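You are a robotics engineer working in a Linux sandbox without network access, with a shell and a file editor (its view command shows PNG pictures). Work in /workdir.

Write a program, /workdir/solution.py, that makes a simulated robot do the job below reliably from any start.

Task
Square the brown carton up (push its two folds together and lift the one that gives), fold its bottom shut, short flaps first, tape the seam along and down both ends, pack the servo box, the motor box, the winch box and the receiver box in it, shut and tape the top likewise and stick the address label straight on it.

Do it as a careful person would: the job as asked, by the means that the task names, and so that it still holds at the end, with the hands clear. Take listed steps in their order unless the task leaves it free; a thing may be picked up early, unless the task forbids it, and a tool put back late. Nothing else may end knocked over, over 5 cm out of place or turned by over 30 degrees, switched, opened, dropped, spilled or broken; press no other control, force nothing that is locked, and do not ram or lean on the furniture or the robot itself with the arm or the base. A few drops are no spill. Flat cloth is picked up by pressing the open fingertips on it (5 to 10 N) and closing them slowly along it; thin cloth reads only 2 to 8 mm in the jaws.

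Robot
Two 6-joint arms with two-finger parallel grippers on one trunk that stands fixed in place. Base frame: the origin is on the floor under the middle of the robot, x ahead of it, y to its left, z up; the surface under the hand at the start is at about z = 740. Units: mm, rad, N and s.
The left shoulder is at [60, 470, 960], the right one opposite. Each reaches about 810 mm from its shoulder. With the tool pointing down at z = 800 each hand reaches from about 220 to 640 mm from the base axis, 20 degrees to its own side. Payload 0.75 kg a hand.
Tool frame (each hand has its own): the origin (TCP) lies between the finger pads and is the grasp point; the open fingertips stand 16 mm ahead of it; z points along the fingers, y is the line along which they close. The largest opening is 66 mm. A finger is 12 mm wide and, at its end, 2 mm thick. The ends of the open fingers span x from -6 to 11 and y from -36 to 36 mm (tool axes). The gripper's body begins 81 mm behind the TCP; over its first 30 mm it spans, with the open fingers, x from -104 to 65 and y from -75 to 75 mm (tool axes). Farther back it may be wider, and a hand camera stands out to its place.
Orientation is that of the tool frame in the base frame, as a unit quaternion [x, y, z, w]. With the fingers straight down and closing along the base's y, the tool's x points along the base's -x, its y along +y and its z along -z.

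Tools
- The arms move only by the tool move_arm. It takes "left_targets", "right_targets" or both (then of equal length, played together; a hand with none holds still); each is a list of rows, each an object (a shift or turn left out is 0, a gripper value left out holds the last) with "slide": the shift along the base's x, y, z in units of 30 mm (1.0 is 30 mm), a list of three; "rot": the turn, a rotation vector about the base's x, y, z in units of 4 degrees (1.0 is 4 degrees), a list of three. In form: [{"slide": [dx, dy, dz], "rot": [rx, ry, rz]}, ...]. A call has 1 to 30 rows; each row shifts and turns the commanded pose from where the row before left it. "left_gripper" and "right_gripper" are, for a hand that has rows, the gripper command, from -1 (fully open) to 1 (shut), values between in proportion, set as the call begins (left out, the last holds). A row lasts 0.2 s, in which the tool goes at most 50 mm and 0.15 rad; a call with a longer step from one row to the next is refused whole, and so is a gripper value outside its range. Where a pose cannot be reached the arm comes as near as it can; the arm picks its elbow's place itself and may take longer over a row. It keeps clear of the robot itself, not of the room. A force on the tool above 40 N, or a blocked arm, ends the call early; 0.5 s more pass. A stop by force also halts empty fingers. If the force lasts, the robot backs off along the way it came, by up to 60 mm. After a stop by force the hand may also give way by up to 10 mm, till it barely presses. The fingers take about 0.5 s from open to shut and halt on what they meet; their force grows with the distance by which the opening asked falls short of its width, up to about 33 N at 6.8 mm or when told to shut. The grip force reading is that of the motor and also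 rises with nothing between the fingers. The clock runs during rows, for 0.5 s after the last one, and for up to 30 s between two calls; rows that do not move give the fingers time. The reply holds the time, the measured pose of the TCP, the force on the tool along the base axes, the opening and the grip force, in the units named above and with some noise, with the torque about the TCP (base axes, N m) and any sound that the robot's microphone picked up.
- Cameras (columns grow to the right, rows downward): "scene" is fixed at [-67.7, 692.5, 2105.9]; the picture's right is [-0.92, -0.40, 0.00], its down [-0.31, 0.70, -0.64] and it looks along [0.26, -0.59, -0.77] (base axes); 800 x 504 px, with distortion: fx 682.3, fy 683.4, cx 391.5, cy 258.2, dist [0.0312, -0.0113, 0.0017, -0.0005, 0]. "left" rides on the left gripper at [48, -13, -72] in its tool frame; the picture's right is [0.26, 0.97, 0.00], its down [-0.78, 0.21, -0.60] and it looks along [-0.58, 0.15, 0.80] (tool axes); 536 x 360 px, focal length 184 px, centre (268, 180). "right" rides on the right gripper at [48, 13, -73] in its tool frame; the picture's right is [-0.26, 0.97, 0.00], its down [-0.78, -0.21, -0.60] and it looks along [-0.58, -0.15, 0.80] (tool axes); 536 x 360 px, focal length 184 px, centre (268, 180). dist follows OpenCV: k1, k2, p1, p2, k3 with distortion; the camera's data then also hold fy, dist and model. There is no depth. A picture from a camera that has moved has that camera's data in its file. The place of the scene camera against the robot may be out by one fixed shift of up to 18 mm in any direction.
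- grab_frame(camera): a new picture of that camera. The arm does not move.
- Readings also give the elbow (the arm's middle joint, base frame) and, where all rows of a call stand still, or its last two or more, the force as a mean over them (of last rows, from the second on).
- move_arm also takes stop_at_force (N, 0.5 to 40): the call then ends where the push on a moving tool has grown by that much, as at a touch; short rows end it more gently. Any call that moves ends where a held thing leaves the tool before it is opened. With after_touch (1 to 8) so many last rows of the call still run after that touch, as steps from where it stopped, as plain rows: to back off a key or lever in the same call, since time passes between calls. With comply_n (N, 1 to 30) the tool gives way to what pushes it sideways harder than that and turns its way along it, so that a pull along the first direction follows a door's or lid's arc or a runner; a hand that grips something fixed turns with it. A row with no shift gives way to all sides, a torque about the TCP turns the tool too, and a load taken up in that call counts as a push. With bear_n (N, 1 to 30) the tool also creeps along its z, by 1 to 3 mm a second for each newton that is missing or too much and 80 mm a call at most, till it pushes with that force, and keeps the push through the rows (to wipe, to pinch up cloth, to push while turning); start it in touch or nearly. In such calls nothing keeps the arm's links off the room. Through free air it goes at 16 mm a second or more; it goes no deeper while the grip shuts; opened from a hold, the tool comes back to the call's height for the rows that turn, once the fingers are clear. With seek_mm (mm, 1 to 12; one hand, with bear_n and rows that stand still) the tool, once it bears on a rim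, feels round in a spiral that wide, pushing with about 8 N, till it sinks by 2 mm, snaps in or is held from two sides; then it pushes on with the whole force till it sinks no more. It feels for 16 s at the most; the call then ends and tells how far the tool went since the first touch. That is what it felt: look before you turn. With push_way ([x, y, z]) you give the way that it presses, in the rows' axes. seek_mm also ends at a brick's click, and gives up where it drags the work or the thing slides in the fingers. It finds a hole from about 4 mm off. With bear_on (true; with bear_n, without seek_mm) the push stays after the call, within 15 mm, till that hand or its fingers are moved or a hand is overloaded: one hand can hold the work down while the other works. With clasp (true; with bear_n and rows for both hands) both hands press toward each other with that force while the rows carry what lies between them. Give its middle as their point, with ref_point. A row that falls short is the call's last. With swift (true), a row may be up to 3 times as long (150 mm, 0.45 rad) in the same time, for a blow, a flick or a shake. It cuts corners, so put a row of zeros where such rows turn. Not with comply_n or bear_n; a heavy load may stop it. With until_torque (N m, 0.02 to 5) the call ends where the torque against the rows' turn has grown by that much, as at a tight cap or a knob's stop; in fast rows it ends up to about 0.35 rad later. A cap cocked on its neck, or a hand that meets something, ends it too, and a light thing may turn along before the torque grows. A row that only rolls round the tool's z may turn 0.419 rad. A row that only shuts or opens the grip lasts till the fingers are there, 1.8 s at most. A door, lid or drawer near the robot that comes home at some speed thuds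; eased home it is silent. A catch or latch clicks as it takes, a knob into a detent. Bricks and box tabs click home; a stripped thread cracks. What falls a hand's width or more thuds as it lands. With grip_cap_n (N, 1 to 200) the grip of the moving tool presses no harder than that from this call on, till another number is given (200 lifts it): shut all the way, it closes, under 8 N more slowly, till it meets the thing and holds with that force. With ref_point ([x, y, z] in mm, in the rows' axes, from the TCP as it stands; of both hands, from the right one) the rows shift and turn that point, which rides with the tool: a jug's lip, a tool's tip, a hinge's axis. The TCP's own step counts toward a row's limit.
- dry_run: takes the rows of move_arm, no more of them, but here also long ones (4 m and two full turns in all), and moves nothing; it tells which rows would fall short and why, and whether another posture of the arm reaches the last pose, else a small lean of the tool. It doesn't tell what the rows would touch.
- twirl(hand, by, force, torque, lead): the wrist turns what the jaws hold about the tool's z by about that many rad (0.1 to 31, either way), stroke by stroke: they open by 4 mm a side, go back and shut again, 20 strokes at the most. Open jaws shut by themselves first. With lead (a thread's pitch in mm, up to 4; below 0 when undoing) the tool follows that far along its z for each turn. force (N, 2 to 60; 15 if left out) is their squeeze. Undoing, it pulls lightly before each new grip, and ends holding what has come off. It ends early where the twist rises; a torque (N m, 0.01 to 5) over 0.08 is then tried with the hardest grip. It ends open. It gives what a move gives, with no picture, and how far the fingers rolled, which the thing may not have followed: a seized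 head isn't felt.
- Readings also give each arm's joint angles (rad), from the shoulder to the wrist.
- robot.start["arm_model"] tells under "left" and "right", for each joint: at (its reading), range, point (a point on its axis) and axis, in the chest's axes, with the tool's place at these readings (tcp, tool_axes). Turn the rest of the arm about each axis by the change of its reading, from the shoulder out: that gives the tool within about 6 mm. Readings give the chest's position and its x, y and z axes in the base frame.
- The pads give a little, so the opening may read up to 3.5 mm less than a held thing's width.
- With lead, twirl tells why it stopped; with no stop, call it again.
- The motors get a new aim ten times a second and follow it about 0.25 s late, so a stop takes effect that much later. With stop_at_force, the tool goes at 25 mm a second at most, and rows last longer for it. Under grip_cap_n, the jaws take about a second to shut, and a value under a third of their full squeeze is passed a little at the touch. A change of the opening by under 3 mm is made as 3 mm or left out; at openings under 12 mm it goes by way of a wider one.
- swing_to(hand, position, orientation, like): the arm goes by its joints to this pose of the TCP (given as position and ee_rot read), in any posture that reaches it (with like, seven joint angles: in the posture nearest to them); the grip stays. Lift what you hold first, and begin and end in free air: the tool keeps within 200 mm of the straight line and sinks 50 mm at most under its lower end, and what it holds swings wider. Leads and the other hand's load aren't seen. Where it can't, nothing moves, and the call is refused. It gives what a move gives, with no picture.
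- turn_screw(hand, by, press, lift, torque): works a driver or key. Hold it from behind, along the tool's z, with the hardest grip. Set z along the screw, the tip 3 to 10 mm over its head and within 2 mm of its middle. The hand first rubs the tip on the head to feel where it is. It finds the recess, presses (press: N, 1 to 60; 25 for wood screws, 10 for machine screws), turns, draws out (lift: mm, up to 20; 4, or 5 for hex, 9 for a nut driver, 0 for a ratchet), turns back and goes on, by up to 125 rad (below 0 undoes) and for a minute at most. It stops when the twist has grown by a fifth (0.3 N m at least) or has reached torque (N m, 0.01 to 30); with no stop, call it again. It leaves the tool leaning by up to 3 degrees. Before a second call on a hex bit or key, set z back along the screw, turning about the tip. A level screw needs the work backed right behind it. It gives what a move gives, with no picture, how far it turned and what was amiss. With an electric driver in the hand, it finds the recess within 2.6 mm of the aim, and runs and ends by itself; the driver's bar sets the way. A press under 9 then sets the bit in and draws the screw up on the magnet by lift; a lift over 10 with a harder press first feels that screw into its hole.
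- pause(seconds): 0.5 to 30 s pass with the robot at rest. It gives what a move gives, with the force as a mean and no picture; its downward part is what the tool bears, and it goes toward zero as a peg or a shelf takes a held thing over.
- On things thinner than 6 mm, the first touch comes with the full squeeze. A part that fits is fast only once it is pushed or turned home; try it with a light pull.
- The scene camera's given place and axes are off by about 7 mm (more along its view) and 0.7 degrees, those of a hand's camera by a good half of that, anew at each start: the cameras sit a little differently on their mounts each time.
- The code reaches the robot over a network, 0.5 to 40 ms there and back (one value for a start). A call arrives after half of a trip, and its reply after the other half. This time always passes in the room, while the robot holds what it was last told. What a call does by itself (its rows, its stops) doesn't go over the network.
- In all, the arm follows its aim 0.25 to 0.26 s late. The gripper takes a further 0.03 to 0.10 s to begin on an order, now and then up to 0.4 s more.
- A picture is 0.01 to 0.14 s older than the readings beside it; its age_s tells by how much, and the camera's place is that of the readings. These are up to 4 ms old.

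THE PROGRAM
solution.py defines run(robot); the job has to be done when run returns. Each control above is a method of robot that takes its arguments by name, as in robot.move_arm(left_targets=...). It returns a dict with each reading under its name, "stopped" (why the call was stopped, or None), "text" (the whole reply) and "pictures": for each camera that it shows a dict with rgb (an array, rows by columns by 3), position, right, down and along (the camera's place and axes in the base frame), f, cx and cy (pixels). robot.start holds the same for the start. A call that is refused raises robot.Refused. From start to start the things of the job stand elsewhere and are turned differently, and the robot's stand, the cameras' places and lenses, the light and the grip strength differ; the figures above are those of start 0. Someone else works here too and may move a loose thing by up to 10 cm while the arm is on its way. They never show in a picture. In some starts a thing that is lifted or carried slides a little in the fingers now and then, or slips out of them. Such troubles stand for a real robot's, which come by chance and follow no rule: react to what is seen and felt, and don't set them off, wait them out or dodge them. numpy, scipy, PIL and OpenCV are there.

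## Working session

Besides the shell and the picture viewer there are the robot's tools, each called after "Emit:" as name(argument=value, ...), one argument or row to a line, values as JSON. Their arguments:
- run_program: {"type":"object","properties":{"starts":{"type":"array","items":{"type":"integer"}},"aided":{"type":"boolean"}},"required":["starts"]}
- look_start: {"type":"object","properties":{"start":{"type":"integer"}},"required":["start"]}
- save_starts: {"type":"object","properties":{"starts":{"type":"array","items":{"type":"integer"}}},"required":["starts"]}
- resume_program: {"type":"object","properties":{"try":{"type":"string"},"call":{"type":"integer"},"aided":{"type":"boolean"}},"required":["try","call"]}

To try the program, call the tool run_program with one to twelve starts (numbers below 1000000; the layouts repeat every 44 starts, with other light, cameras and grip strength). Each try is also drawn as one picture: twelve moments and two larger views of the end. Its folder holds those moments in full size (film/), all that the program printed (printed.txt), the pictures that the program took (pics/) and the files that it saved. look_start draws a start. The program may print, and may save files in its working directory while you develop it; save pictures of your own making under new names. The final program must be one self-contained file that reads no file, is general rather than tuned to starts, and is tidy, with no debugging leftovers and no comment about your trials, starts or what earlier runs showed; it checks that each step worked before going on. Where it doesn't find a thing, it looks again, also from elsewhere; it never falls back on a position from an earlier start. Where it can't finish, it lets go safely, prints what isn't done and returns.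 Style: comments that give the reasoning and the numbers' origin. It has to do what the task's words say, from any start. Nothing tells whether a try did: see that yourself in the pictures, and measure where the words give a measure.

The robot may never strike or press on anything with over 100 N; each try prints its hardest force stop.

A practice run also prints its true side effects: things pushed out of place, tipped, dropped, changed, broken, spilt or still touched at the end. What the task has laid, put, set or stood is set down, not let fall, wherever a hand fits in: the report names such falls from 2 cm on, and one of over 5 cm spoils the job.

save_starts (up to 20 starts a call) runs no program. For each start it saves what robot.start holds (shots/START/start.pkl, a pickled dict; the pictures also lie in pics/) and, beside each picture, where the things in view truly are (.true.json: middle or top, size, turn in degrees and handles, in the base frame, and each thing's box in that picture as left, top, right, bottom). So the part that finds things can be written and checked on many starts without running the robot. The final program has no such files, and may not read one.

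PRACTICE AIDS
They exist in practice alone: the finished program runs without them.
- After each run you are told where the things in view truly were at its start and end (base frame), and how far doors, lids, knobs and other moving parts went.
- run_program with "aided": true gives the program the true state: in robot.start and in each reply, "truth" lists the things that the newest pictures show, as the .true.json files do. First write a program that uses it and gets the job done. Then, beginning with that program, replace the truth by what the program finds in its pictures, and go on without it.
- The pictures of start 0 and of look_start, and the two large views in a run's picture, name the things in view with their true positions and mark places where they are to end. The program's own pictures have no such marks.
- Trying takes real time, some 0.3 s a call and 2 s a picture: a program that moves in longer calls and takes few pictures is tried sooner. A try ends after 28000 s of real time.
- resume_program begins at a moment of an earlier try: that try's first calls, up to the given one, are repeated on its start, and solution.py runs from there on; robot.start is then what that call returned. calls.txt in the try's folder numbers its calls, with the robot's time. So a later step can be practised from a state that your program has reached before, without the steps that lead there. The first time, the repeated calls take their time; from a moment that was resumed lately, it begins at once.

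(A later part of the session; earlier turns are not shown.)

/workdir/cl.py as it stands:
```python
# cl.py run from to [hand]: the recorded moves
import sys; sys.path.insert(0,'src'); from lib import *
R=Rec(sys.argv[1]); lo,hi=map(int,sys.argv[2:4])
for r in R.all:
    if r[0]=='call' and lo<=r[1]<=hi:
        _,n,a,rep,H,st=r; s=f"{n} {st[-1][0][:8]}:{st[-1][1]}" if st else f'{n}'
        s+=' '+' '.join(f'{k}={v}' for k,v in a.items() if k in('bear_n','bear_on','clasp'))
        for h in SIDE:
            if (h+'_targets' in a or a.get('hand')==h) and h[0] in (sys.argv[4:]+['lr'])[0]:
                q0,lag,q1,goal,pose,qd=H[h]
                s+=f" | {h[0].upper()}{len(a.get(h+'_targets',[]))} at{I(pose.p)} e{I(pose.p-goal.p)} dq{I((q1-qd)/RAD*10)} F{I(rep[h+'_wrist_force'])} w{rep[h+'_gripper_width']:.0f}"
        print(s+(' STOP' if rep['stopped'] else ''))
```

```bash
cd /workdir; cat src/p9_run.py src/lib.py; cat solution.py
```

```text
# ---------------------------------------------------------------- the whole job

def let_go(job, arm):
    """Frees a hand after a step that went wrong, and takes it back the way that its fingers point."""
    body, name = job.body, next((name for name, (holder, _) in job.held.items() if holder is arm), None)
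    arm.lag = np.zeros(6)
    if name and arm.width < max(10, arm.asked + 1.5):
        pose = job.pose(name)
        job.leave(name, Pose((*pose.p[:2], job.origin[name].p[2]), job.origin[name].R))
    if name in job.held:
        retreat(body, arm, Z * 120)
        put_back(job, name)
    elif arm.pose.p[2] < TABLE + 300:
        arm.load = None
        if arm.width > arm.asked + 0.7:
            body.grip(arm, min(OPEN, arm.width + 20))
        retreat(body, arm, -55 * arm.pose.R[:, 2], Z * 70)


def free_hands(job):
    for arm in (job.right, job.left):
        for _ in range(3):
            try:
                let_go(job, arm)
                break
            except Trouble:
                pass


def pursue(job, next_step):
    """Does the step that the state of things calls for, and looks again, till there is none."""
    tried = Counter()
    while max(tried.values(), default=0) < 7:
        step = next_step
        try:
            step, *args = next_step(job, tried) or [None]
            if not step:
                return
            step(job, *args)
            job.leeway = 3
        except Trouble as trouble:
            print('Once more, as %s.' % trouble)
            job.leeway += 1.5
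            free_hands(job)
        tried[step] += 1
    raise Trouble('one of its steps fails again and again')


def seen_carton(job):
    job.find('carton', (job.right, job.left))
    return job.carton


def opening(job, tried):
    carton = seen_carton(job)
    if carton.shear < (6.5 if tried[open_carton] >= tried[crack_carton] else 4.2) * RAD:
        return (crack_carton, *((20, 0), (23, 0), (23, -3), (26, 3))[tried[crack_carton] % 4])
    if not carton.up:
        return (open_carton,) if carton.shear < 40 * RAD else (tip_up, 'bottom', tipping_place(job), TURNING_YAW)


def shutting(job, tried):
    carton, place = seen_carton(job), work_place(job)
    folds = [carton.fold(flap) for flap in carton.upper_flaps]
    # Only tape keeps both long flaps down. A third strip would not do what two have not done.
    if carton.up not in job.taped and min(folds[2:]) > 75 and (tape_holds(job) or tried[shut_and_tape] > 2):
        job.taped.add(carton.up)
    if carton.up in job.taped:
        job.find('tape gun', [job.right])
        astray = max(np.divide(job.pose('tape gun').gap(job.home['tape gun']), (30, 18 * RAD))) > 1
        return (return_gun,) if astray and tried[return_gun] < 3 else None
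    if max(folds[2:]) > 22:
        return (shut_and_tape,) if carton.near(place, WORK_YAW, 28, 8) or tried[slide_shut] > 2 else (slide_shut, place, WORK_YAW)
    if not job.taped and max(folds[:2]) < 25:
        return square_up if carton.near(place, WORK_YAW, 60, 25) else shift_carton, place, WORK_YAW
    if carton.near(place, WORK_YAW, *((20, 6) if tried[shift_carton] < 3 else (30, 9))):
        return (shut_and_tape,)
    return shift_carton, place, WORK_YAW


def turning_over(job, tried):
    carton, place = seen_carton(job), turning_place(job)
    if carton.up == 'bottom':
        return (lay_down, place + (15, 0)) if carton.near(place, TURNING_YAW, 30, 10) else (slide_shut, place, TURNING_YAW)
    if not carton.up:
        return tip_up, 'top', packing_place(job), PACKING_YAW
    if not carton.near(packing_place(job), PACKING_YAW, 25, 10):
        return shift_carton, packing_place(job), PACKING_YAW


def packing(name):
    def next_step(job, tried):
        job.find(name, (job.right, job.left))
        if np.all(np.abs(job.carton.rim.local(job.pose(name).p)[:2]) < (LONG / 2, WIDE / 2)):
            job.packed[name] = job.carton.pose.inv() @ job.places.pop(name)
        else:
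            return pack_box, name
    return next_step


def label_carton(job):
    stick_label(job, take_label(job))


def labelling(job, tried):
    if 'label' not in job.packed:
        seen_carton(job)
        return (label_carton,)
    K = label_place(job)
    job.track('label', [job.look(job.right, K.p, (60, 100, 140), (10, 30), (220, 280))] + job.glance('label'))


STAGES = ([('open the carton', opening), ('square it up, shut and tape its bottom', shutting), ('turn it over', turning_over)]
          + [('pack the ' + name, packing(name)) for name in GOODS]
          + [('shut and tape its top', shutting), ('stick the label on', labelling)])


def park(job):
    for arm in (job.right, job.left):
        travel(job.body, arm, PARKED[arm.hand], job.everything(), step=45)
# development loader and harness: all parts in one namespace
import glob as _g, os as _o, pickle, time, sys, re as _re, copy as _copy, traceback
SRC=_o.environ.get('SRC','/workdir/src')
for _f in sorted(_g.glob(SRC+'/p[0-9]*.py')):
    exec(compile(open(_f).read(), _f, 'exec'), globals())
np.set_printoptions(precision=1, suppress=True, linewidth=170)
def I(v): return str(np.round(v).astype(int).tolist()).replace(' ','')
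def load(f): return pickle.load(open(f,'rb'))
def loads(f):
    with open(f,'rb') as h:
        while True:
            try: yield pickle.load(h)
            except EOFError: return
_print=print
TR={}; FRESH={}; LOG=[None]
def log(*a):
    if LOG[0]: print(*a,file=LOG[0],flush=True)
    else: print(*a,flush=True)
class Spy:
    """counts calls, keeps the truth, logs odd lines"""
    def __init__(s,robot,n=0): s.r=robot; s.n=n; s.start=robot.start; s.Refused=robot.Refused; s.t=0; s.see(robot.start)
    def see(s,r):
        new={t['name']:t for t in r.get('truth',[])}; FRESH.update(new); TR.update(new); s.t=r.get('time_s',s.t)
    def __getattr__(s,k):
        def f(**a):
            s.n+=1; s.args=a
            if k!='grab_frame' and s.looked: FRESH.clear()
            s.looked=k=='grab_frame'; r=getattr(s.r,k)(**a); s.see(r)
            if k!='grab_frame':
                for l in r.get('text','').split('\n'):
                    if l.startswith('stopped'): l=l[:95]+' L%s R%s'%(I(r['left_wrist_force']),I(r['right_wrist_force']))
                    if l.strip() and not l.startswith(('left','right','chest','time_s','stops so far')): log(f'   >>{s.n}',l[:200])
            else:
                for p in r['pictures'].values(): p['call']=s.n
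            return r
        return f
    looked=False
TNAME={'board':'goods board','feeder':'address label','label':'address label','tape gun':'red tape gun'}
def tfit(T):
    W={n.split()[2]:t for n,t in T.items() if n.endswith('wall')}
    th=[t['now'] if w!='back' else 180-t['now'] for w,t in W.items()]
    if not th: return None
    th=th[0]*RAD
    folds={(w,e):TR.get(f'brown carton {w} {e} flap',{'now':0})['now']*RAD for w in WALLS for e in ('top','bottom')}
    pl=Carton(Pose(),th,folds).plates(); A=[];B=[]
    for n,t in T.items():
        k=n.split()[2:]
        if n=='brown carton': key='front'
        elif n.endswith('wall'): key=k[0]
        elif n.endswith('flap'): key=(k[0],k[1])
        else: continue
        p,l,h=pl[key]; A.append(p([h/2,0,0])); B.append(t['centre'])
    A=np.array(A);B=np.array(B,float)
    if th<10*RAD and 'brown carton' in TR: return Carton(tpose(TR['brown carton'],740),th,folds)
    if len(A)<4: return None
    R=Rot.align_vectors(B-B.mean(0),A-A.mean(0))[0].as_matrix()
    return Carton(Pose(B.mean(0)-R@A.mean(0),R),th,folds)
def tpose(t,z=None):
    c=np.array(t['centre'],float)
    if z is not None: c[2]=z
    return Pose(c,rz((t['yaw']+90*('gun' not in t['name']))*RAD))
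def cs(c): return f"{(c.up or 'l')[0]}{I(c.middle)} y{c.yaw/RAD:.0f} W{c.shear/RAD:.0f} "+' '.join(f'{k[0][0]}{k[1][0]}{v/RAD:.0f}' for k,v in c.folds.items() if abs(v)>4*RAD and not(c.up and k[1]!=c.up and v>1.3))
def state(job,name):
    if name=='carton':
        c=job.carton; t=tfit(FRESH); s=cs(c)
        if t:
            s+=f' | err{I(c.middle-t.middle-job.gauge)} y{-c.swing_to(t.yaw)/RAD:.0f} W{(c.shear-t.shear)/RAD:.0f} '+' '.join(f'{k[0][0]}{k[1][0]}={v/RAD:.0f}' for k,v in t.folds.items() if abs(v-c.folds.get(k,0))>7*RAD and f'brown carton {k[0]} {k[1]} flap' in FRESH)
            if t.up!=c.up or max(np.abs(t.pose.R[2]))<.998: s+=' TILT'+str(t.pose.R[2].round(2))
        return s
    p=job.pose(name); s=f'{I(p.p)} y{p.yaw/RAD:.0f}'; t=FRESH.get(TNAME.get(name,name))
    if name in job.held: h=job.held[name][1]; s+=f' held{I(h.p)}'+(I(turn_of(h.R@gun_grip(0).R)/RAD) if 'gun' in name else '')
    if t: s+=f" | err{I(p.p-t['centre']-job.gauge)} y{((p.yaw-tpose(t).yaw)/RAD+90)%180-90:.0f}"
    return s
def unlean(R):
    z=R[:,2]; az=np.arctan2(z[1],z[0])/RAD; t=np.arccos(np.clip(-z[2],-1,1))/RAD; M=lean(az,t,0).T@R
    return round(az),round(t),round(np.arctan2(M[1,0],M[0,0])/RAD)
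def frozen(job):
    b=job.body; r,rep=b.robot,b.reply; b.robot=b.reply=None; d=pickle.dumps(job); b.robot,b.reply=r,rep; return d
REC=[None]; PEEK=set(); PEEK_CAMS=['scene']; PEEK_ROWS=[30]
def record(*a):
    if REC[0]: pickle.dump(a,REC[0]); REC[0].flush()
def wrap(owner,name,make):
    if owner: setattr(owner,name,make(getattr(owner,name)))
    else: globals()[name]=make(globals()[name])
Job.gauge=np.zeros(3)
def instrument():
    def view(f):
        def g(eyes,name,pic,arms):
            v=f(eyes,name,pic,arms); v.call=pic.get('call'); v.name=name
            record('shot',v.call,name,dict(pic,rgb=cv2.imencode('.png',pic['rgb'])[1]),arms,dict(FRESH)); return v
        return g
    wrap(Eyes,'view',view)
    def seeing(tag):
        def make(f):
            def g(job,name,views,*a):
                record(tag,job.body.robot.n,name,[v.call for v in views],a,frozen(job),dict(FRESH)); t=time.process_time(); m=f(job,name,views,*a)
                log(f"  {job.body.robot.n} {tag} {name.split()[-1 if 'gun' in name else 0]} {''.join(v.name[0] for v in views)} {m.shown:.0f}/{m.part*100:.0f}%/{m.doubt:.1f}{'' if m.sure else '!'}",state(job,name),*[f'{time.process_time()-t:.0f}s']*(tag=='hunt')); return m
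            return g
        return make
    wrap(Job,'track',seeing('track')); wrap(Job,'hunt',seeing('hunt'))
    def enter(f):
        def g(job,p):
            if p.room<6 or min(map(p.arm.slack,p.path))<15: log('    ',p.arm.hand,'room',round(p.room),unlean(p.path[0].R),'slack',round(min(map(p.arm.slack,p.path))),'q5',round(p.posture[4],1))
            return f(job,p)
        return g
    wrap(Job,'enter',enter)
    def take(f):
        def g(b,reply):
            pre=[(a.q.copy(),a.lag.copy()) for a in b.arms] if hasattr(b.left,'q') else None; f(b,reply); r=b.robot
            if pre and hasattr(r,'args'):
                record('call',r.n,r.args,{k:v for k,v in reply.items() if k not in('pictures','truth')},{a.hand:(*p,a.q.copy(),a.goal,a.pose,a.follow(a.goal,a.joints)-a.offset) for a,p in zip(b.arms,pre)},[(x.name,x.lineno) for x in traceback.extract_stack() if 'p8_' in x.filename])
                if PEEK and any(x.name in PEEK for x in traceback.extract_stack()) and not any(x.name in('travel','look') for x in traceback.extract_stack()):
                    n=r.n; FRESH.clear()
                    for c in PEEK_CAMS: b.job.eyes.view(*b.job.eyes.shoot(c))
                    t=tfit(FRESH)
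                    if t: log(f'     peek {n}',cs(t),'TILT'+str(t.pose.R[2].round(2)) if max(np.abs(t.pose.R[2]))<.999 else '')
        return g
    wrap(Body,'take',take)
    def step(n):
        def make(f):
            def g(job,*a):
                r=job.body.robot; log(f'{r.n} t{r.t:.0f} {n}',*[x if isinstance(x,(str,int)) else I(x) if isinstance(x,np.ndarray) else '' for x in a]); record('ck',r.n,n,frozen(job),dict(TR))
                globals()['ROWS']=PEEK_ROWS[0] if n in PEEK else 30
                try: return f(job,*a)
                except Trouble as e:
                    if not hasattr(e,'told'): e.told=1; log(f'  !!{r.n} {n}:',repr(e),'line',[x.lineno for x in traceback.extract_tb(e.__traceback__) if 'p8_' in x.filename])
                    raise
            return g
        return make
    for n in 'crack_carton open_carton tip_up square_up draw_square crease_short shift_carton fold_shorts fold_first_long fold_second_long hold_seam take_gun run_tape put_back tape_holds slide_shut lay_down pack_box take_label stick_label'.split(): wrap(None,n,step(n))
def rundir(run): return (_g.glob(f'/workdir/runs/{run}')+_g.glob(f'/workdir/runs/{run.replace("/","_start")}')+_g.glob(f'/workdir/runs/{run}_*'))[0]
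class Rec:
    '''a run's records, for work offline'''
    def __init__(s,run):
        s.all=list(loads(rundir(run)+'/rec.pkl')); s.shots={r[1]:r for r in s.all if r[0]=='shot'}; s.seen=[r for r in s.all if r[0] in('track','hunt')]
    def shot(s,n):
        _,_,name,pic,arms,_=s.shots[n]; return name,dict(pic,rgb=cv2.imdecode(pic['rgb'],1)),arms
    def at(s,n,k=0):
        '''job, name, views of the k-th track/hunt record at call n'''
        r=[r for r in s.seen if r[1]==n][k]; job=pickle.loads(r[5]); FRESH.clear(); FRESH.update(r[6])
        for m,x in s.shots.items():
            if m<=n: TR.update(x[5])
        return job,r[2],s.views(job,r[3])
    def views(s,job,calls):
        vs=[job.eyes.view(*s.shot(c)) for c in calls]
        for v,c in zip(vs,calls): v.call=c; v.name=s.shots[c][2]
        return vs
def restore(robot,run,n):
    ck=[r for r in loads(rundir(run)+'/rec.pkl') if r[0]=='ck' and r[1]==n][0]
    job=pickle.loads(ck[3]); TR.update(ck[4]); job.body.robot=Spy(robot,n); return job
def drive(robot,first=0,last=99,resume=None,before=None):
    globals()['print']=lambda *a,**k:_print(*a,**{'file':LOG[0],**k})
    LOG[0]=open('log.txt','w'); REC[0]=open('rec.pkl','wb'); instrument(); t0=time.time()
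    try:
        if resume: job=restore(robot,*resume)
        else:
            job=Job(Spy(robot)); job.begin(); t=TR.get('brown carton')
            if t: job.gauge=(job.carton.pose.p-t['centre'])*(1,1,0)
            log('gauge',I(job.gauge),*[n.split()[0][:2]+state(job,n).replace(' ','') for n in job.places])
        job.body.job=job
        if before: before(job)
        for k,(what,nxt) in list(enumerate(STAGES))[first:last]:
            record('ck',job.body.robot.n,what,frozen(job),dict(TR)); log(f'== {job.body.robot.n} stage {k} {what}'); pursue(job,nxt)
        park(job); end='DONE'
    except Exception as e:
        end='FAILED '+repr(e)[:80]; log(traceback.format_exc(limit=-4) if not isinstance(e,Trouble) else '')
    log(end,f'{(time.time()-t0)/60:.0f} min cpu {time.process_time():.0f}'); _print(end)
exec(compile(open('/workdir/src/dv.py').read(),'dv','exec'),globals())
import sys; sys.path.insert(0,'/workdir/src')
from lib import *
def run(robot):
    PEEK.update(['fold_first_long','fold_second_long','hold_seam'])
    drive(robot)
```

```bash
cd /workdir; for s in 0 9 17 11; do echo "== $s"; python lg.py 096/$s | grep -v peek | grep -n -i -E "gun|tape|snap|rip|stopped|put_back" | cut -c1-170 | head -50; done
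```

```text
== 0
22:278 take_gun; 296 put_back tape gun; 312 take_gun; 329 put_back tape gun; 343 take_gun
24:360 put_back tape gun; 378 fold_first_long
27:435 take_gun; 452 put_back tape gun; 466 take_gun; 485 put_back tape gun; 501 take_gun
29:517 put_back tape gun; 538 fold_first_long
37:659 take_gun; 675 put_back tape gun; 688 take_gun; 703 put_back tape gun; 717 take_gun
39:735 put_back tape gun; 753 fold_first_long
42:811 take_gun; 827 put_back tape gun; 843 take_gun; 859 put_back tape gun; 876 take_gun
44:896 put_back tape gun; 913 fold_first_long
47:973 take_gun; 990 put_back tape gun; 1006 take_gun; 1023 put_back tape gun; 1037 take_gun
49:1057 put_back tape gun; 1072 fold_first_long
== 9
2: 41 gun sr 146/38%/2.6! [497,-540,769] y11 | err[32,13,0] y1
3: 41 hunt gun sr 143/97%/0.9 [467,-547,769] y11 | err[2,6,0] y1 0s
4: 41 gun sr 141/97%/1.8 [466,-547,769] y10 | err[1,6,0] y0
8:>>55 stopped in row 20 (right hand): the force on the tool passed its limit at 40 N (the readings ar L[1,-1,0] R[4,2,3]
22:286 take_gun; 300 put_back tape gun
23: 307 gun sr 249/92%/2.2 [467,-545,891] y11 held[42,-19,44][0,-51,0] | err[2,0,-5] y1
24:312 take_gun; 327 put_back tape gun
25: 335 gun sr 221/94%/2.3 [467,-546,887] y11 held[39,-19,44][0,-51,0] | err[1,1,-5] y1
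26:340 take_gun
28:353 put_back tape gun
29: 360 gun sr 229/93%/2.3 [467,-548,888] y10 held[38,-19,44][0,-51,0] | err[1,1,-5] y0
35:424 take_gun; 437 put_back tape gun
36: 444 gun sr 235/93%/2.3 [467,-547,892] y10 held[42,-19,44][0,-50,0] | err[1,0,-5] y0
37:449 take_gun; 462 put_back tape gun; 481 take_gun
39:494 put_back tape gun
40: 496 gun sr 216/71%/2.4! [461,-553,961] y8 held[45,-18,35][0,-37,1] | err[2,0,1] y0
44:585 take_gun; 599 put_back tape gun
45: 601 gun sr 247/67%/2.3! [461,-552,957] y9 held[45,-19,38][0,-45,0] | err[0,0,-3] y1
46: 606 gun sr 252/94%/2.2 [468,-545,895] y11 held[43,-19,43][0,-51,0] | err[2,1,-5] y1
47:615 take_gun; 632 put_back tape gun
48: 634 gun sr 246/67%/2.3! [460,-552,959] y9 held[44,-19,38][0,-45,0] | err[1,0,-3] y1
49: 639 gun sr 252/94%/2.2 [468,-546,895] y10 held[42,-19,42][0,-51,0] | err[1,1,-5] y0
50:645 take_gun
52:659 put_back tape gun; 674 fold_first_long
55:734 take_gun; 746 put_back tape gun
56: 754 gun sr 224/92%/2.3 [467,-547,889] y11 held[39,-19,44][0,-51,0] | err[1,0,-5] y1
57:759 take_gun; 773 put_back tape gun
58: 775 gun sr 215/74%/3.1! [458,-552,959] y8 held[44,-18,36][0,-40,0] | err[2,0,0] y-0
59:786 take_gun
61:800 put_back tape gun
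62: 807 gun sr 240/93%/2.3 [467,-547,892] y10 held[42,-19,43][0,-50,0] | err[1,0,-5] y0
66:874 take_gun; 886 put_back tape gun
67: 888 gun sr 239/70%/2.2! [461,-554,958] y9 held[43,-19,38][0,-46,0] | err[1,0,-3] y0
68:901 take_gun; 915 put_back tape gun; 930 take_gun
70:944 put_back tape gun; 960 fold_first_long
73:1018 take_gun; 1032 put_back tape gun
74: 1034 gun sr 206/74%/2.7! [459,-551,960] y9 held[43,-18,35][0,-38,1] | err[1,0,-1] y1
75:1045 take_gun; 1059 put_back tape gun; 1073 take_gun
76: 1080 gun slr 141/73%/1.5! [467,-549,769] y10 | err[1,0,0] y-0
78:1089 put_back tape gun
79: 1099 gun sr 222/95%/2.4 [468,-544,885] y11 held[41,-19,46][0,-51,0] | err[2,1,-5] y0
83:1166 take_gun; 1183 put_back tape gun; 1201 take_gun; 1215 put_back tape gun; 1229 take_gun
85:1242 put_back tape gun
== 17
9:242 take_gun; 257 run_tape
11:>>278 stopped in row 1 (right hand): the arm was blocked L[-3,8,0] R[-1,-2,0]
13:>>300 stopped in row 17 (right hand): the arm was blocked L[0,-1,1] R[0,4,0]
14:!!300 run_tape: Trouble('the right hand was stopped or lost its hold') line [534, 515]
15:Once more, as the right hand was stopped or lost its hold.
17:301 put_back tape gun
18: 303 gun sr 194/59%/2.2! [322,-103,1149] y-40 held[46,-18,-13][0,15,0] | err[-1,-3,3] y-11
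19:>>304 snap
20:322 tape_holds; 334 slide_shut [441,-205]; 351 tape_holds
23:379 take_gun; 396 run_tape
24: 404 gun sl 101/67%/2.6! [697,-384,934] y147 held[51,-18,-6][0,6,1] | err[0,-4,-2] y4
25:>>408 r 415 rrrr 424 rrr 431 rr 432 snap
26:444 put_back tape gun
27: 446 gun sr 53/9%/8.5! [312,-108,1186] y-35 held[51,-18,-6][0,6,1] | err[4,-6,6] y-12
28:464 tape_holds; 474 hold_seam
29:487 take_gun; 505 run_tape
30: 514 gun sl 90/63%/3.0! [697,-384,934] y148 held[47,-18,-10][0,13,0] | err[0,-4,-1] y4
31:>>520 rr 528 rrr 535 snap
32:556 put_back tape gun
33: 558 gun sr 47/2%/9.5! [312,-105,1186] y-35 held[47,-18,-10][0,13,0] | err[3,-7,5] y-20
34:579 tape_holds
39:>>642 stopped in row 1 (right hand): the force on the tool passed its limit at 43 N (the readings are L[1,-3,2] R[-2,0,1]
40:!!642 lay_down: Trouble('the right hand was stopped or lost its hold') line [651]
41:Once more, as the right hand was stopped or lost its hold.
== 11
5:>>55 stopped in row 22 (right hand): the arm was blocked (hand on something outside) L[-3,3,2] R[-1,-1,2]
7:>>76 stopped in row 3 (left hand): the force on the tool passed its limit at 40 N (the readings are  L[2,-4,-1] R[2,0,-1]
9:>>95 stopped in row 3 (left hand): the force on the tool passed its limit at 40 N (the readings are  L[-3,3,1] R[-3,1,-2]
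11:>>114 stopped in row 3 (left hand): the force on the tool passed its limit at 40 N (the readings are  L[-4,5,1] R[-2,0,0]
13:>>135 stopped in row 22 (right hand): the arm was blocked (hand on something outside) L[3,-3,3] R[1,0,1]
26:332 take_gun; 346 put_back tape gun; 360 take_gun; 374 put_back tape gun
27:>>383 stopped in row 6 (right hand): the held thing left the tool L[-3,2,19] R[1,0,0]
28:  !!383 put_back: Trouble('the right arm met something on its way') line [472]
30: 388 hunt gun slr 92/95%/1.5 [502,-522,769] y51 | err[-5,0,0] y0 0s
34:446 take_gun; 459 put_back tape gun; 473 take_gun; 491 run_tape
36: 501 gun sl 58/64%/3.2! [699,-307,939] y109 held[46,-18,23][0,-30,0] | err[2,-4,0] y-0
37:>>502 stopped in row 10 (right hand): the force on the tool passed its limit at 40 N (the readings ar L[-2,5,2] R[-21,1,-5]
38:!!502 run_tape: Trouble('the right hand was stopped or lost its hold') line [519]
39:Once more, as the right hand was stopped or lost its hold.
40:503 put_back tape gun
41: 505 gun sr 177/71%/2.4! [652,-307,1020] y146 held[49,-19,24][0,-30,0] | err[2,-2,-2] y1
42:>>506 stopped in row 5 (right hand): the force on the tool passed its limit at 40 N (the readings are L[-2,3,2] R[-19,1,-7]
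43:  !!506 put_back: Trouble('the right arm met something on its way') line [472]
44:507 put_back tape gun
45: 509 gun sr 181/69%/2.7! [680,-340,1083] y143 held[49,-18,23][0,-27,0] | err[4,-2,-3] y11
46:>>510 stopped in row 29 (right hand): the arm was blocked L[-1,3,0] R[-9,1,-4]
47:  !!510 put_back: Trouble('the right arm met something on its way') line [472]
48:511 put_back tape gun
49:>>522 stopped in row 22 (right hand): the arm was blocked L[-2,5,0] R[-2,0,-2]
50:  !!522 put_back: Trouble('the right arm met something on its way') line [472]
56: 556 hunt gun slr 157/93%/0.9 [663,-537,769] y31 | err[-1,-1,0] y-1 0s
60:626 take_gun; 643 put_back tape gun; 656 take_gun; 670 run_tape
61: 678 gun sl 67/67%/3.1! [683,-329,934] y139 held[50,-18,5][0,-7,0] | err[1,-3,-2] y-0
62:>>680 rr 688 rrrr 696 rr 704 rr 705 snap
63:719 put_back tape gun
64: 721 gun sr 173/78%/2.3 [305,-41,1180] y-44 held[53,-16,6][0,-6,4] | err[3,1,0] y-5
65:739 tape_holds
66: 748 gun slr 49/86%/4.7! [509,-509,769] y16
67: 750 gun slrr 154/86%/1.7 [510,-509,769] y15 | err[-5,1,0] y-1
78:840 put_back servo box
92:>>1012 stopped in row 2 (right hand): the force on the tool passed its limit at 46 N (the readings are L[-1,0,1] R[-11,-14,25]
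96:>>1028 stopped in row 2 (right hand): the force on the tool passed its limit at 52 N (the readings are L[-1,-1,0] R[-7,-10,1]
100:>>1041 stopped in row 6 (right hand): the force on the tool passed its limit at 43 N (the readings are L[0,1,0] R[3,5,3]
104:>>1053 stopped in row 1 (right hand): the force on the tool passed its limit at 40 N (the readings are L[0,0,0] R[-6,-10,0]
108:>>1069 stopped in row 2 (right hand): the force on the tool passed its limit at 47 N (the readings are L[1,-1,0] R[-8,-13,2]
112:>>1082 stopped in row 2 (right hand): the force on the tool passed its limit at 43 N (the readings are L[0,0,0] R[-3,-6,0]
```

```bash
cd /workdir; cat t4.py; python cl.py 096/17 255 302 r | cut -c1-230
```

```text
import sys; sys.path.insert(0,'src'); from lib import *
A=Arm('right'); end,top=136,14.5
def path(K,slant):
    H=(GUN_GRIP@Pose(R=np.eye(3)))
    H=Pose(GUN_GRIP.p, ry(-slant*RAD)@GUN_GRIP.R)
    g=lambda a,x,z: placed(ROLLER,K.R@ry(a*RAD)@rx(np.pi/2),K([x,0,z]))@H
    return [g(130,end+45,-66),g(130,end,-66),g(130,end,top),g(86,118,top),g(86,-122,top),g(70,-128,top),g(45,-140,top),g(30,-139,-2),g(30,-end,-41),g(64,-end,-41),g(55,-end-25,-41),g(55,-end-40,40),g(75,-end-40,110)]
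print('z.x',(ry(-10*RAD)@GUN_GRIP.R)[0,2])
for up in ('bottom','top'):
  for yaw in (40,52,62):
    for slant in (-15,-5,5,15,30):
        s=f'{up[0]} yaw{yaw} sl{slant:3d}:'
        for C in [(352,-140),(352,-200),(352,-260),(380,-260),(440,-140),(440,-230)]:
            K=Carton.standing(C,yaw*RAD,up).rim; P=between(path(K,slant),7); best=None
            for q in A.inverse(P[0]):
                tr=[q]
                for p in P[1:]: tr.append(A.follow(p,tr[-1]))
                tr=np.array(tr); room=min(joint_room(t) for t in tr)
                if best is None or room>best[0]: best=(room,np.abs(tr[:,4]).min(),tr[:,0].max(),min(map(A.slack,P)))
            s+=' | %5.2f %.2f %.2f %3.0f'%best
        print(s)
258 run_tape:517  | R12 at[665,-657,871] e[-1,1,0] dq[-1,-3,2,21,-1,-29] F[-3,1,0] w22
259 run_tape:517  | R0 at[735,-603,955] e[69,55,84] dq[-1,8,3,14,-382,-35] F[1,0,0] w22
260 run_tape:517  | R11 at[695,-404,974] e[-2,0,-10] dq[-2,5,5,-6,-2,-4] F[-8,0,0] w22
261 run_tape:517  | R1 at[698,-403,975] e[0,1,-8] dq[1,6,0,-4,2,-3] F[-3,-1,-10] w22
262 run_tape:517  | R1 at[699,-404,981] e[2,-1,-3] dq[0,5,-5,-2,2,3] F[6,0,-12] w22
263 run_tape:517  | R1 at[699,-403,985] e[1,1,1] dq[2,0,-1,4,2,-2] F[18,-2,-11] w22
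266 run_tape:519  | R5 at[665,-376,988] e[1,2,3] dq[2,0,-6,-4,2,5] F[15,-1,-11] w22
267 run_tape:519  | R1 at[664,-377,987] e[0,1,2] dq[2,-2,2,5,-2,-3] F[13,-1,-11] w22
268 run_tape:519  | R1 at[664,-379,987] e[0,0,2] dq[1,-2,2,5,0,-4] F[-6,0,-5] w22
269 run_tape:519  | R1 at[663,-379,985] e[-1,0,0] dq[-1,-2,2,-5,0,0] F[-9,2,-1] w22
270 roll:509 bear_n=4 | R18 at[652,-373,1057] e[-9,4,2] dq[6,-18,31,18,-4,-45] F[11,-3,-12] w22
271 free:515  | R6 at[642,-354,1102] e[-3,9,9] dq[8,-9,-4,-8,5,30] F[0,0,-12] w22
272 free:515  | R1 at[643,-359,1102] e[-2,5,9] dq[4,-10,-2,-4,4,1] F[5,0,-1] w22
273 free:515  | R1 at[644,-363,1100] e[-1,0,7] dq[0,-7,-1,-2,2,-1] F[2,1,1] w22
274 free:515  | R1 at[645,-365,1094] e[0,-1,1] dq[-2,0,0,0,-3,1] F[3,1,1] w22
275 free:515  | R19 at[550,-286,1133] e[2,-1,-2] dq[-3,7,-5,-5,-4,11] F[14,-1,-7] w22
276 free:515  | R1 at[548,-286,1133] e[0,0,-2] dq[-1,0,1,-4,0,2] F[14,1,-7] w22
277 roll:509 bear_n=5 | R24 at[445,-212,1111] e[5,-13,-21] dq[-14,40,25,37,-81,-148] F[17,-4,6] w30
278 run_tape:526  STOP
279 pin_down:541 
280 pin_down:544 
281 pin_down:544 
282 pin_down:544 
283 pin_down:544 
284 pin_down:544 
285 pin_down:544 
286 pin_down:545 bear_n=20 bear_on=True
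287 roll:509 bear_n=5 | R15 at[367,-148,1109] e[6,-13,-23] dq[-18,62,32,11,-145,-151] F[9,3,8] w30
288 free:515  | R11 at[313,-97,1119] e[-2,1,-14] dq[8,7,10,16,5,28] F[2,-1,-8] w28
289 free:515  | R1 at[313,-97,1129] e[-2,1,-4] dq[5,0,2,8,9,3] F[1,0,-7] w22
290 free:515  | R1 at[314,-98,1131] e[0,0,-2] dq[0,-1,2,-1,6,10] F[-4,-3,-7] w22
291 free:515  | R14 at[247,-43,1097] e[2,0,0] dq[-4,3,-1,-9,-5,4] F[-3,-9,-3] w22
292 free:515  | R9 at[214,-20,1053] e[-3,1,6] dq[0,-3,-1,-12,-7,-25] F[0,-5,7] w22
293 free:515  | R1 at[216,-20,1049] e[-1,0,3] dq[2,-2,-1,2,-2,-16] F[0,1,7] w23
294 free:515  | R1 at[216,-20,1047] e[-1,1,1] dq[2,-1,-1,2,2,-6] F[-4,0,7] w23
295 roll:509 bear_n=3 | R12 at[245,-42,1011] e[25,-20,3] dq[-65,-17,23,-73,-7,23] F[-2,4,10] w26
296 roll:509 bear_n=3 | R10 at[293,-83,1050] e[47,-39,10] dq[-134,-30,24,-151,-6,77] F[2,8,2] w27
297 roll:509 bear_n=3 | R6 at[321,-108,1067] e[57,-51,13] dq[-173,-31,18,-195,-11,100] F[-2,3,6] w28
298 roll:509 bear_n=3 | R5 at[341,-127,1078] e[63,-58,15] dq[-196,-27,10,-222,-18,113] F[-4,1,9] w28
299 roll:509 bear_n=3 | R5 at[359,-142,1090] e[66,-61,21] dq[-208,-23,-4,-232,-24,124] F[-4,1,8] w28
300 free:515  | R21 at[287,-75,1069] e[35,-27,10] dq[-90,-22,15,-93,-5,48] F[0,4,0] w30 STOP
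301  | R8 at[290,-76,1179] e[4,-1,-10] dq[-3,4,6,7,5,22] F[0,1,-12] w22
```

```bash
cd /workdir; cat cl.py t3.py mk.sh; cat src/dv.py
```

```text
# cl.py run from to [hand]: the recorded moves
import sys; sys.path.insert(0,'src'); from lib import *
R=Rec(sys.argv[1]); lo,hi=map(int,sys.argv[2:4])
for r in R.all:
    if r[0]=='call' and lo<=r[1]<=hi:
        _,n,a,rep,H,st=r; s=f"{n} {st[-1][0][:8]}:{st[-1][1]}" if st else f'{n}'
        s+=' '+' '.join(f'{k}={v}' for k,v in a.items() if k in('bear_n','bear_on','clasp'))
        for h in SIDE:
            if (h+'_targets' in a or a.get('hand')==h) and h[0] in (sys.argv[4:]+['lr'])[0]:
                q0,lag,q1,goal,pose,qd=H[h]
                s+=f" | {h[0].upper()}{len(a.get(h+'_targets',[]))} at{I(pose.p)} e{I(pose.p-goal.p)} dq{I((q1-qd)/RAD*10)} F{I(rep[h+'_wrist_force'])} w{rep[h+'_gripper_width']:.0f}"
        print(s+(' STOP' if rep['stopped'] else ''))
import sys; sys.path.insert(0,'src'); from lib import *
run=sys.argv[1]; R=Rec(run)
for r in R.all:
    if r[0]=='call' and r[1] in map(int,sys.argv[2:]):
        _,n,a,rep,H,st=r
        for h in SIDE:
            if h+'_targets' in a:
                q=H[h][2]; L=Links(h); t,e,w=L.chain(q); print(n,h,'q',q.round(2).tolist(),'want',H[h][5].round(2).tolist(),'tcp',I(t.p),'z',t.R[:,2].round(2).tolist(),'el',I(e),'wr',I(w))
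        print('   ',[l for l in rep['text'].split('\n') if l.strip() and not l.startswith(('left','right','chest','time_s'))])
# mk.sh first,last starts... : the mock on two cores, only what is odd
st=$1; shift; f(){ ST=$st python mock.py "$@" 2>&1 | awk '/^[0-9]+ t[0-9]+ /{step=$3; next} /^ *[0-9]+ (track|hunt)|^Once/{next} {gsub(/  +/," "); sub(/!![0-9]+ [a-z_]+:/,"!!"); l=(/DONE|FAILED/ ? $0 : "   " step ":" $0); if(l!=p) print l; p=l}'; }
h=$(($#/2)); f "${@:1:h}" > /tmp/a & f "${@:h+1}" > /tmp/b; wait; cat /tmp/a /tmp/b | cut -c1-130
# drawing helpers for development
def draw(view,things,sought=None,scale=2,width=1.5,crop=None,tag=''):
    rgb=view.image@np.linalg.inv(CHANNELS).T; im=np.clip(rgb*120,0,255)[:,:,::-1].astype('u1').copy()
    im[view.clear==0]=im[view.clear==0]*0.8+vec(40,0,20)
    im=cv2.resize(im,None,fx=scale,fy=scale,interpolation=cv2.INTER_CUBIC)
    e=Edges(view,things,sought or things,5); miss,trust=e.match(np.zeros(len(e.at)),width)
    for a,t,pl in zip(e.at,trust,e.plain):
        c=((255,255,0) if pl else (0,255,0)) if t>.25 else ((255,0,255) if pl else (0,0,255))
        cv2.circle(im,tuple((((a+.5)*scale-.5)*16).astype(int)),14,c,-1,cv2.LINE_AA,4)
    if crop:
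        m=(np.median(e.at,0) if len(e.at) else view.centre)*scale; H,W=im.shape[:2]
        x=int(np.clip(m[0]-crop[0]/2,0,max(0,W-crop[0]))); y=int(np.clip(m[1]-crop[1]/2,0,max(0,H-crop[1]))); im=im[y:y+crop[1],x:x+crop[0]].copy()
    cv2.putText(im,str(tag),(4,14),0,.5,(0,255,255)); return im
def sheet(ims,cols,out='v/a.png'):
    H=max(m.shape[0] for m in ims);W=max(m.shape[1] for m in ims); O=np.zeros(((len(ims)+cols-1)//cols*H,cols*W,3),'u1')
    for i,m in enumerate(ims): O[i//cols*H:i//cols*H+m.shape[0],i%cols*W:i%cols*W+m.shape[1]]=m
    cv2.imwrite(out if out.startswith('/') else '/workdir/'+out,O)
```

```bash
cd /workdir; python cl.py 096/17 404 442 r | cut -c1-130 | grep -v "pin_down:54[14]"; python cl.py 096/11 678 716 r | cut -c1-130| grep -v "pin_down:54[14]"; grep -n -E "^ *(26[3-6]|>>27)" runs/096_start17/log.txt | cut -c1-200
```

```text
405 run_tape:519  | R5 at[680,-369,991] e[1,0,4] dq[0,-2,-4,-4,1,4] F[17,-1,-11] w22
406 run_tape:519  | R1 at[678,-369,989] e[-1,0,3] dq[0,-3,3,3,-3,-2] F[7,-1,-4] w22
407 run_tape:519  | R1 at[678,-369,988] e[-1,0,1] dq[0,-3,4,0,-1,-2] F[-13,1,-3] w22
408 roll:509 bear_n=4 | R18 at[665,-362,1062] e[-12,5,5] dq[6,-29,44,19,3,-52] F[11,-5,-11] w22
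409 free:515  | R5 at[656,-345,1107] e[-3,9,12] dq[9,-9,-8,-10,3,37] F[0,-1,-11] w22
410 free:515  | R1 at[657,-351,1105] e[-3,4,10] dq[3,-9,-1,0,0,-4] F[7,1,-1] w22
411 free:515  | R1 at[657,-354,1101] e[-2,0,6] dq[1,-8,3,2,0,-8] F[2,1,0] w22
412 free:515  | R1 at[658,-355,1095] e[-1,0,0] dq[-1,-2,3,0,-1,1] F[-16,1,-5] w22
413 free:515  | R19 at[560,-281,1135] e[3,0,-3] dq[-1,7,-6,-1,0,12] F[15,0,-5] w22
414 free:515  | R1 at[558,-281,1135] e[2,0,-2] dq[-1,4,-2,-1,0,1] F[15,0,-6] w22
415 roll:509 bear_n=5 | R24 at[440,-203,1135] e[-4,-3,1] dq[2,2,18,41,-34,-69] F[11,2,7] w23
416 run_tape:526 
423 pin_down:545 bear_n=20 bear_on=True
424 roll:509 bear_n=5 | R15 at[360,-144,1134] e[-2,-3,0] dq[-2,8,15,21,-50,-41] F[9,3,7] w22
425 free:515  | R9 at[309,-105,1121] e[-3,1,-15] dq[11,4,11,27,9,-11] F[-2,-4,-10] w22
426 free:515  | R1 at[313,-105,1132] e[0,2,-4] dq[0,4,-1,-3,3,-1] F[-3,-1,-8] w22
427 free:515  | R1 at[314,-106,1134] e[2,1,-1] dq[0,4,-1,7,-2,-3] F[6,7,-4] w21
428 free:515  | R14 at[237,-54,1099] e[-3,0,0] dq[3,-4,2,0,4,1] F[-1,-10,-3] w21
429 free:515  | R1 at[238,-55,1099] e[-2,0,1] dq[2,-3,1,2,1,-2] F[-2,-10,-2] w21
430 free:515  | R9 at[211,-33,1046] e[1,0,-1] dq[-3,1,2,-8,-1,9] F[0,0,1] w21
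431 roll:509 bear_n=3 | R12 at[218,-40,1010] e[5,-6,1] dq[-22,-10,12,-40,4,29] F[-5,4,3] w22
432 roll:509 bear_n=3 | R10 at[250,-62,1038] e[9,-7,-3] dq[-31,-4,10,-48,4,41] F[-2,14,-10] w22
433 roll:509 bear_n=3 | R6 at[270,-77,1058] e[10,-9,2] dq[-42,-7,8,-74,0,60] F[-2,14,-7] w23
434 roll:509 bear_n=3 | R5 at[284,-88,1070] e[9,-9,5] dq[-41,-9,5,-73,-1,65] F[-5,11,-5] w23
435 roll:509 bear_n=3 | R5 at[301,-98,1079] e[11,-8,7] dq[-42,-5,-1,-72,-6,65] F[-8,5,-6] w23
436 free:515  | R10 at[255,-65,1061] e[8,-6,0] dq[-12,-4,4,1,0,-19] F[-2,-10,0] w23
437 free:515  | R1 at[247,-60,1061] e[1,-1,0] dq[0,-1,1,3,-2,-8] F[-2,-10,-1] w23
438 free:515  | R12 at[234,-47,1138] e[0,3,-3] dq[1,6,-3,1,2,1] F[2,1,-12] w23
439 free:515  | R1 at[233,-49,1142] e[-1,2,1] dq[2,2,-3,1,-1,-4] F[4,11,-4] w23
440 run_tape:535  | R8 at[290,-87,1230] e[2,1,0] dq[1,5,-5,26,-1,-29] F[-2,2,-11] w23
441 run_tape:535  | R1 at[287,-89,1234] e[0,-1,4] dq[-2,-3,-2,-13,0,17] F[5,12,-2] w23
442 run_tape:535  | R1 at[287,-90,1231] e[0,-1,2] dq[-1,-3,0,0,1,-1] F[2,1,1] w23
679 run_tape:519  | R5 at[663,-315,987] e[0,1,1] dq[0,0,-4,-6,-2,3] F[19,-1,-10] w22
680 roll:509 bear_n=4 | R18 at[649,-310,1056] e[-12,4,0] dq[8,-30,51,22,18,-56] F[3,-4,-13] w22
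681 free:515  | R6 at[641,-293,1110] e[-3,8,16] dq[7,-6,-19,-15,-5,46] F[1,-2,-12] w22
682 free:515  | R1 at[643,-299,1105] e[-1,2,11] dq[2,-5,-9,-5,-2,3] F[7,0,0] w22
683 free:515  | R1 at[643,-301,1098] e[-1,0,3] dq[1,-5,4,3,2,-6] F[4,0,0] w22
684 free:515  | R1 at[643,-301,1097] e[-1,0,3] dq[1,-5,4,4,3,-5] F[-17,0,-5] w22
685 free:515  | R1 at[644,-301,1094] e[1,0,-1] dq[-1,2,-4,-7,-1,7] F[-17,1,-6] w22
686 free:515  | R20 at[547,-223,1135] e[2,1,-2] dq[-1,8,-6,-2,-6,3] F[16,1,-2] w22
687 free:515  | R1 at[545,-223,1136] e[0,1,-1] dq[1,1,1,1,1,-1] F[15,1,-2] w22
688 roll:509 bear_n=5 | R24 at[431,-141,1134] e[-5,-2,0] dq[2,-5,24,90,-30,-87] F[10,3,8] w22
689 run_tape:526 
695 pin_down:545 bear_n=20 bear_on=True
696 roll:509 bear_n=5 | R15 at[350,-78,1127] e[-5,-2,-7] dq[6,2,29,-20,-53,31] F[1,0,1] w22
697 free:515  | R9 at[307,-38,1123] e[-1,1,-12] dq[2,7,6,12,2,-9] F[-4,-11,-6] w22
698 free:515  | R1 at[308,-37,1130] e[0,3,-5] dq[2,7,-3,17,-1,-17] F[-2,-2,-10] w22
699 free:515  | R1 at[310,-37,1133] e[2,3,-2] dq[-2,7,-4,-10,1,5] F[3,14,-4] w22
700 free:515  | R1 at[308,-40,1135] e[0,0,0] dq[1,0,0,3,0,2] F[7,12,-4] w22
701 free:515  | R14 at[237,12,1102] e[-1,-3,3] dq[-3,-10,6,-6,9,11] F[-1,-12,-4] w22
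702 free:515  | R1 at[237,15,1099] e[-1,0,0] dq[1,1,0,-2,-3,-1] F[0,-13,-5] w22
703 free:515  | R9 at[208,36,1048] e[-1,-1,1] dq[1,-2,3,-3,-3,4] F[1,-12,-3] w22
704 roll:509 bear_n=3 | R12 at[216,29,1010] e[4,-6,2] dq[-11,-12,18,-24,4,23] F[-2,5,3] w22
705 roll:509 bear_n=3 | R10 at[248,6,1039] e[9,-8,-1] dq[-20,-10,19,-34,9,35] F[-2,16,-8] w22
706 roll:509 bear_n=3 | R6 at[266,-8,1053] e[10,-9,-2] dq[-23,-9,17,-40,12,39] F[-2,16,-8] w22
707 roll:509 bear_n=3 | R5 at[280,-20,1066] e[10,-9,2] dq[-26,-14,14,-48,18,44] F[-3,15,-6] w23
708 roll:509 bear_n=3 | R5 at[298,-33,1077] e[12,-10,6] dq[-32,-16,12,-63,19,60] F[-2,16,-3] w23
709 free:515  | R11 at[252,1,1058] e[8,-9,-2] dq[-11,-8,13,-2,-2,-13] F[0,-11,-3] w23
710 free:515  | R1 at[244,9,1060] e[0,-1,0] dq[1,-1,1,5,-2,-10] F[-2,-12,-4] w23
711 free:515  | R12 at[232,23,1136] e[0,4,-5] dq[1,11,-4,-5,-4,9] F[0,2,-12] w23
712 free:515  | R1 at[231,20,1144] e[-1,1,3] dq[0,-2,-4,6,4,-7] F[1,12,-4] w23
713 free:515  | R1 at[232,19,1139] e[0,-1,-2] dq[-1,-2,4,-4,4,4] F[0,6,1] w23
714 run_tape:535  | R8 at[284,-20,1229] e[1,1,0] dq[3,4,-4,-2,-11,0] F[-1,2,-10] w22
715 run_tape:535  | R1 at[284,-19,1231] e[1,1,1] dq[-2,2,-4,4,4,1] F[2,13,-3] w22
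716 run_tape:535  | R1 at[283,-21,1232] e[0,-1,3] dq[-1,-2,-3,7,0,-3] F[5,14,0] w22
55:  265 track carton sl 164/94%/2.1 b[441,-201,876] y51 W90 fb90 lb91 bb90 rb86 | err[-1,-1,-1] y-0 W0 
56:  265 track gun sl 69/78%/2.7 [684,-394,936] y143 held[46,-18,-13][0,15,0] | err[1,-3,-2] y2
57:   >>270 heard: rip, rip
58:   >>277 heard: rip
59:   >>278 stopped in row 1 (right hand): the arm was blocked; the commanded pose is now the measured one L[-3,8,0] R[-1,-2,0]
```

```bash
cd /workdir; cat vw.py; sed -n '/^322 /,/^379 /p;/^464 /,/^487 /p;/^579 /,/^613 /p' runs/096_start17/log.txt | grep -v peek | cut -c1-150
```

```text
# vw.py run:call[:k] ... [raw] : the views of a track record with the fitted model
import sys; sys.path.insert(0,'src'); from lib import *
ims=[]; raw='raw' in sys.argv; cams=[a[1:] for a in sys.argv if a[0]=='+']
for a in [a for a in sys.argv[1:] if ':' in a]:
    run,n,*k=a.split(':'); R=Rec(run); job,name,views=R.at(int(n),int(k[0]) if k else 0)
    m=job.track(name,views,8,True); thing=job.guess(name,8); things=job.things(name)+[thing]
    for v in views:
        if cams and v.name[0] not in cams[0]: continue
        if raw:
            im=R.shot(v.call)[1]['rgb'][:,:,::-1].copy()
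            if v.name=='scene':
                c=v.pixels(job.pose(name).p).astype(int); x=int(np.clip(c[0]-134,0,532)); y=int(np.clip(c[1]-90,0,324)); im=cv2.resize(im[y:y+180,x:x+268],None,fx=2,fy=2,interpolation=cv2.INTER_CUBIC)
            cv2.putText(im,f'{run} {v.call} {v.name}',(4,14),0,.5,(0,255,255)); ims.append(im)
        else: ims.append(draw(v,things,[thing],2 if v.name=='scene' else 1,crop=(536,360),tag=f'{run} {v.call} {v.name} {m.part:.2f}'))
sheet(ims,3 if len(ims)!=4 else 2)
322 t487 tape_holds
  325 track carton l 111/89%/2.1 b[422,-179,876] y53 W88 fb87 lb91 bb87 rb86 | err[-2,2,-1] y1 W0 
  328 track carton r 114/99%/1.9 b[424,-182,876] y51 W88 fb89 lb91 bb89 rb86 | err[0,0,-1] y-0 W0 
  330 track carton l 116/87%/2.1 b[421,-180,876] y51 W89 fb88 lb91 bb89 rb86 | err[-3,1,-1] y-1 W1 
  332 track carton r 136/93%/2.0 b[424,-182,876] y51 W88 fb87 lb91 bb88 rb86 | err[0,-1,-1] y-1 W1 
  334 track carton l 91/100%/2.0 b[422,-182,876] y52 W88 fb89 lb91 bb88 rb86 | err[-2,-1,-1] y-0 W1 
334 t507 slide_shut [441,-205] 
  343 track carton slr 273/86%/1.2 b[423,-183,876] y52 W89 fb87 lb91 bb86 rb86 | err[-1,-1,-1] y0 W2 
  351 track carton slr 279/90%/1.2 b[445,-201,876] y55 W88 fb88 lb91 bb88 rb86 | err[-1,-1,-1] y-0 W0 
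351 t525 tape_holds
  353 track carton l 101/95%/2.0 b[445,-203,876] y55 W88 fb88 lb91 bb88 rb86 | err[-2,-2,-1] y-0 W0 
  355 track carton r 109/95%/1.9 b[448,-202,876] y54 W88 fb89 lb91 bb89 rb86 | err[1,-2,-1] y-0 W0 
  357 track carton l 115/66%/2.2! b[445,-201,876] y54 W88 fb88 lb91 bb89 rb86 | err[-2,-1,-1] y-0 W1 
  359 track carton r 117/90%/2.0 b[447,-203,876] y55 W87 fb90 lb91 bb84 rb86 | err[1,-3,-1] y0 W-1 
  361 track carton l 104/95%/1.9 b[444,-200,876] y54 W89 fb88 lb91 bb86 rb86 | err[-3,0,-1] y-1 W2 
361 t543 hold_seam
  372 track carton slr 293/86%/1.5 b[447,-201,876] y54 W89 fb90 lb91 bb90 rb86 | err[0,-1,-1] y-0 W1 
  379 track carton slr 280/87%/1.4 b[446,-203,876] y55 W88 fb89 lb91 bb89 rb85 | err[0,-2,-1] y-0 W-0 
379 t555 take_gun
464 t677 tape_holds
  467 track carton l 106/94%/2.0 b[446,-199,876] y54 W87 fb88 lb91 bb89 rb85 | err[0,2,-1] y-1 W-1 
  469 track carton l 108/91%/2.1 b[444,-199,876] y54 W88 fb87 lb91 bb88 rb85 | err[-1,2,-1] y-1 W1 
  472 track carton r 143/93%/1.7 b[446,-203,876] y54 W88 fb86 lb91 bb87 rb85 | err[0,-1,-1] y-1 W1 
  474 track carton l 90/99%/2.0 b[445,-203,876] y55 W88 fb89 lb91 bb88 rb85 | err[-1,-1,-1] y-0 W1 
474 t696 hold_seam
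  480 track carton slr 369/84%/1.4 b[446,-203,876] y54 W88 fb86 lb91 bb87 rb85 | err[0,-1,-1] y-0 W1 
  487 track carton slr 343/90%/1.3 b[447,-203,876] y54 W88 fb87 lb91 bb87 rb85 | err[1,0,-1] y-0 W1 
487 t707 take_gun
579 t838 tape_holds
  582 track carton l 110/95%/1.9 b[445,-200,876] y54 W87 fb89 lb91 bb90 rb85 | err[0,2,-1] y-1 W-1 
  584 track carton l 110/97%/2.0 b[444,-201,876] y54 W88 fb87 lb91 bb89 rb85 | err[-1,2,-1] y-1 W1 
  587 track carton r 146/91%/1.7 b[447,-205,876] y54 W88 fb87 lb91 bb89 rb85 | err[1,-2,-1] y-0 W0 
  589 track carton l 89/100%/2.0 b[444,-204,876] y55 W88 fb89 lb91 bb88 rb85 | err[-1,-1,-1] y-0 W0 
  591 track gun sl 73/89%/3.9 [510,-614,769] y34
== 591 stage 2 turn it over
  594 track carton slr 314/95%/1.4 b[445,-205,876] y54 W88 fb87 lb91 bb88 rb85 | err[0,-1,-1] y-0 W0 
594 t855 slide_shut [476,-211] 
  605 track carton slr 276/91%/1.4 b[446,-204,876] y55 W88 fb89 lb91 bb89 rb85 | err[0,-1,-1] y0 W0 
  613 track carton slr 330/81%/1.3 b[468,-207,876] y12 W88 fb89 lb91 bb89 rb85 | err[-1,3,-1] y-3 W0 
613 t880 lay_down [491,-211]
```

```bash
cd /workdir; python vw.py 096/17:467 096/17:469 096/17:472 096/17:582 096/17:584 096/17:587 raw
```

```text
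(no output)
```

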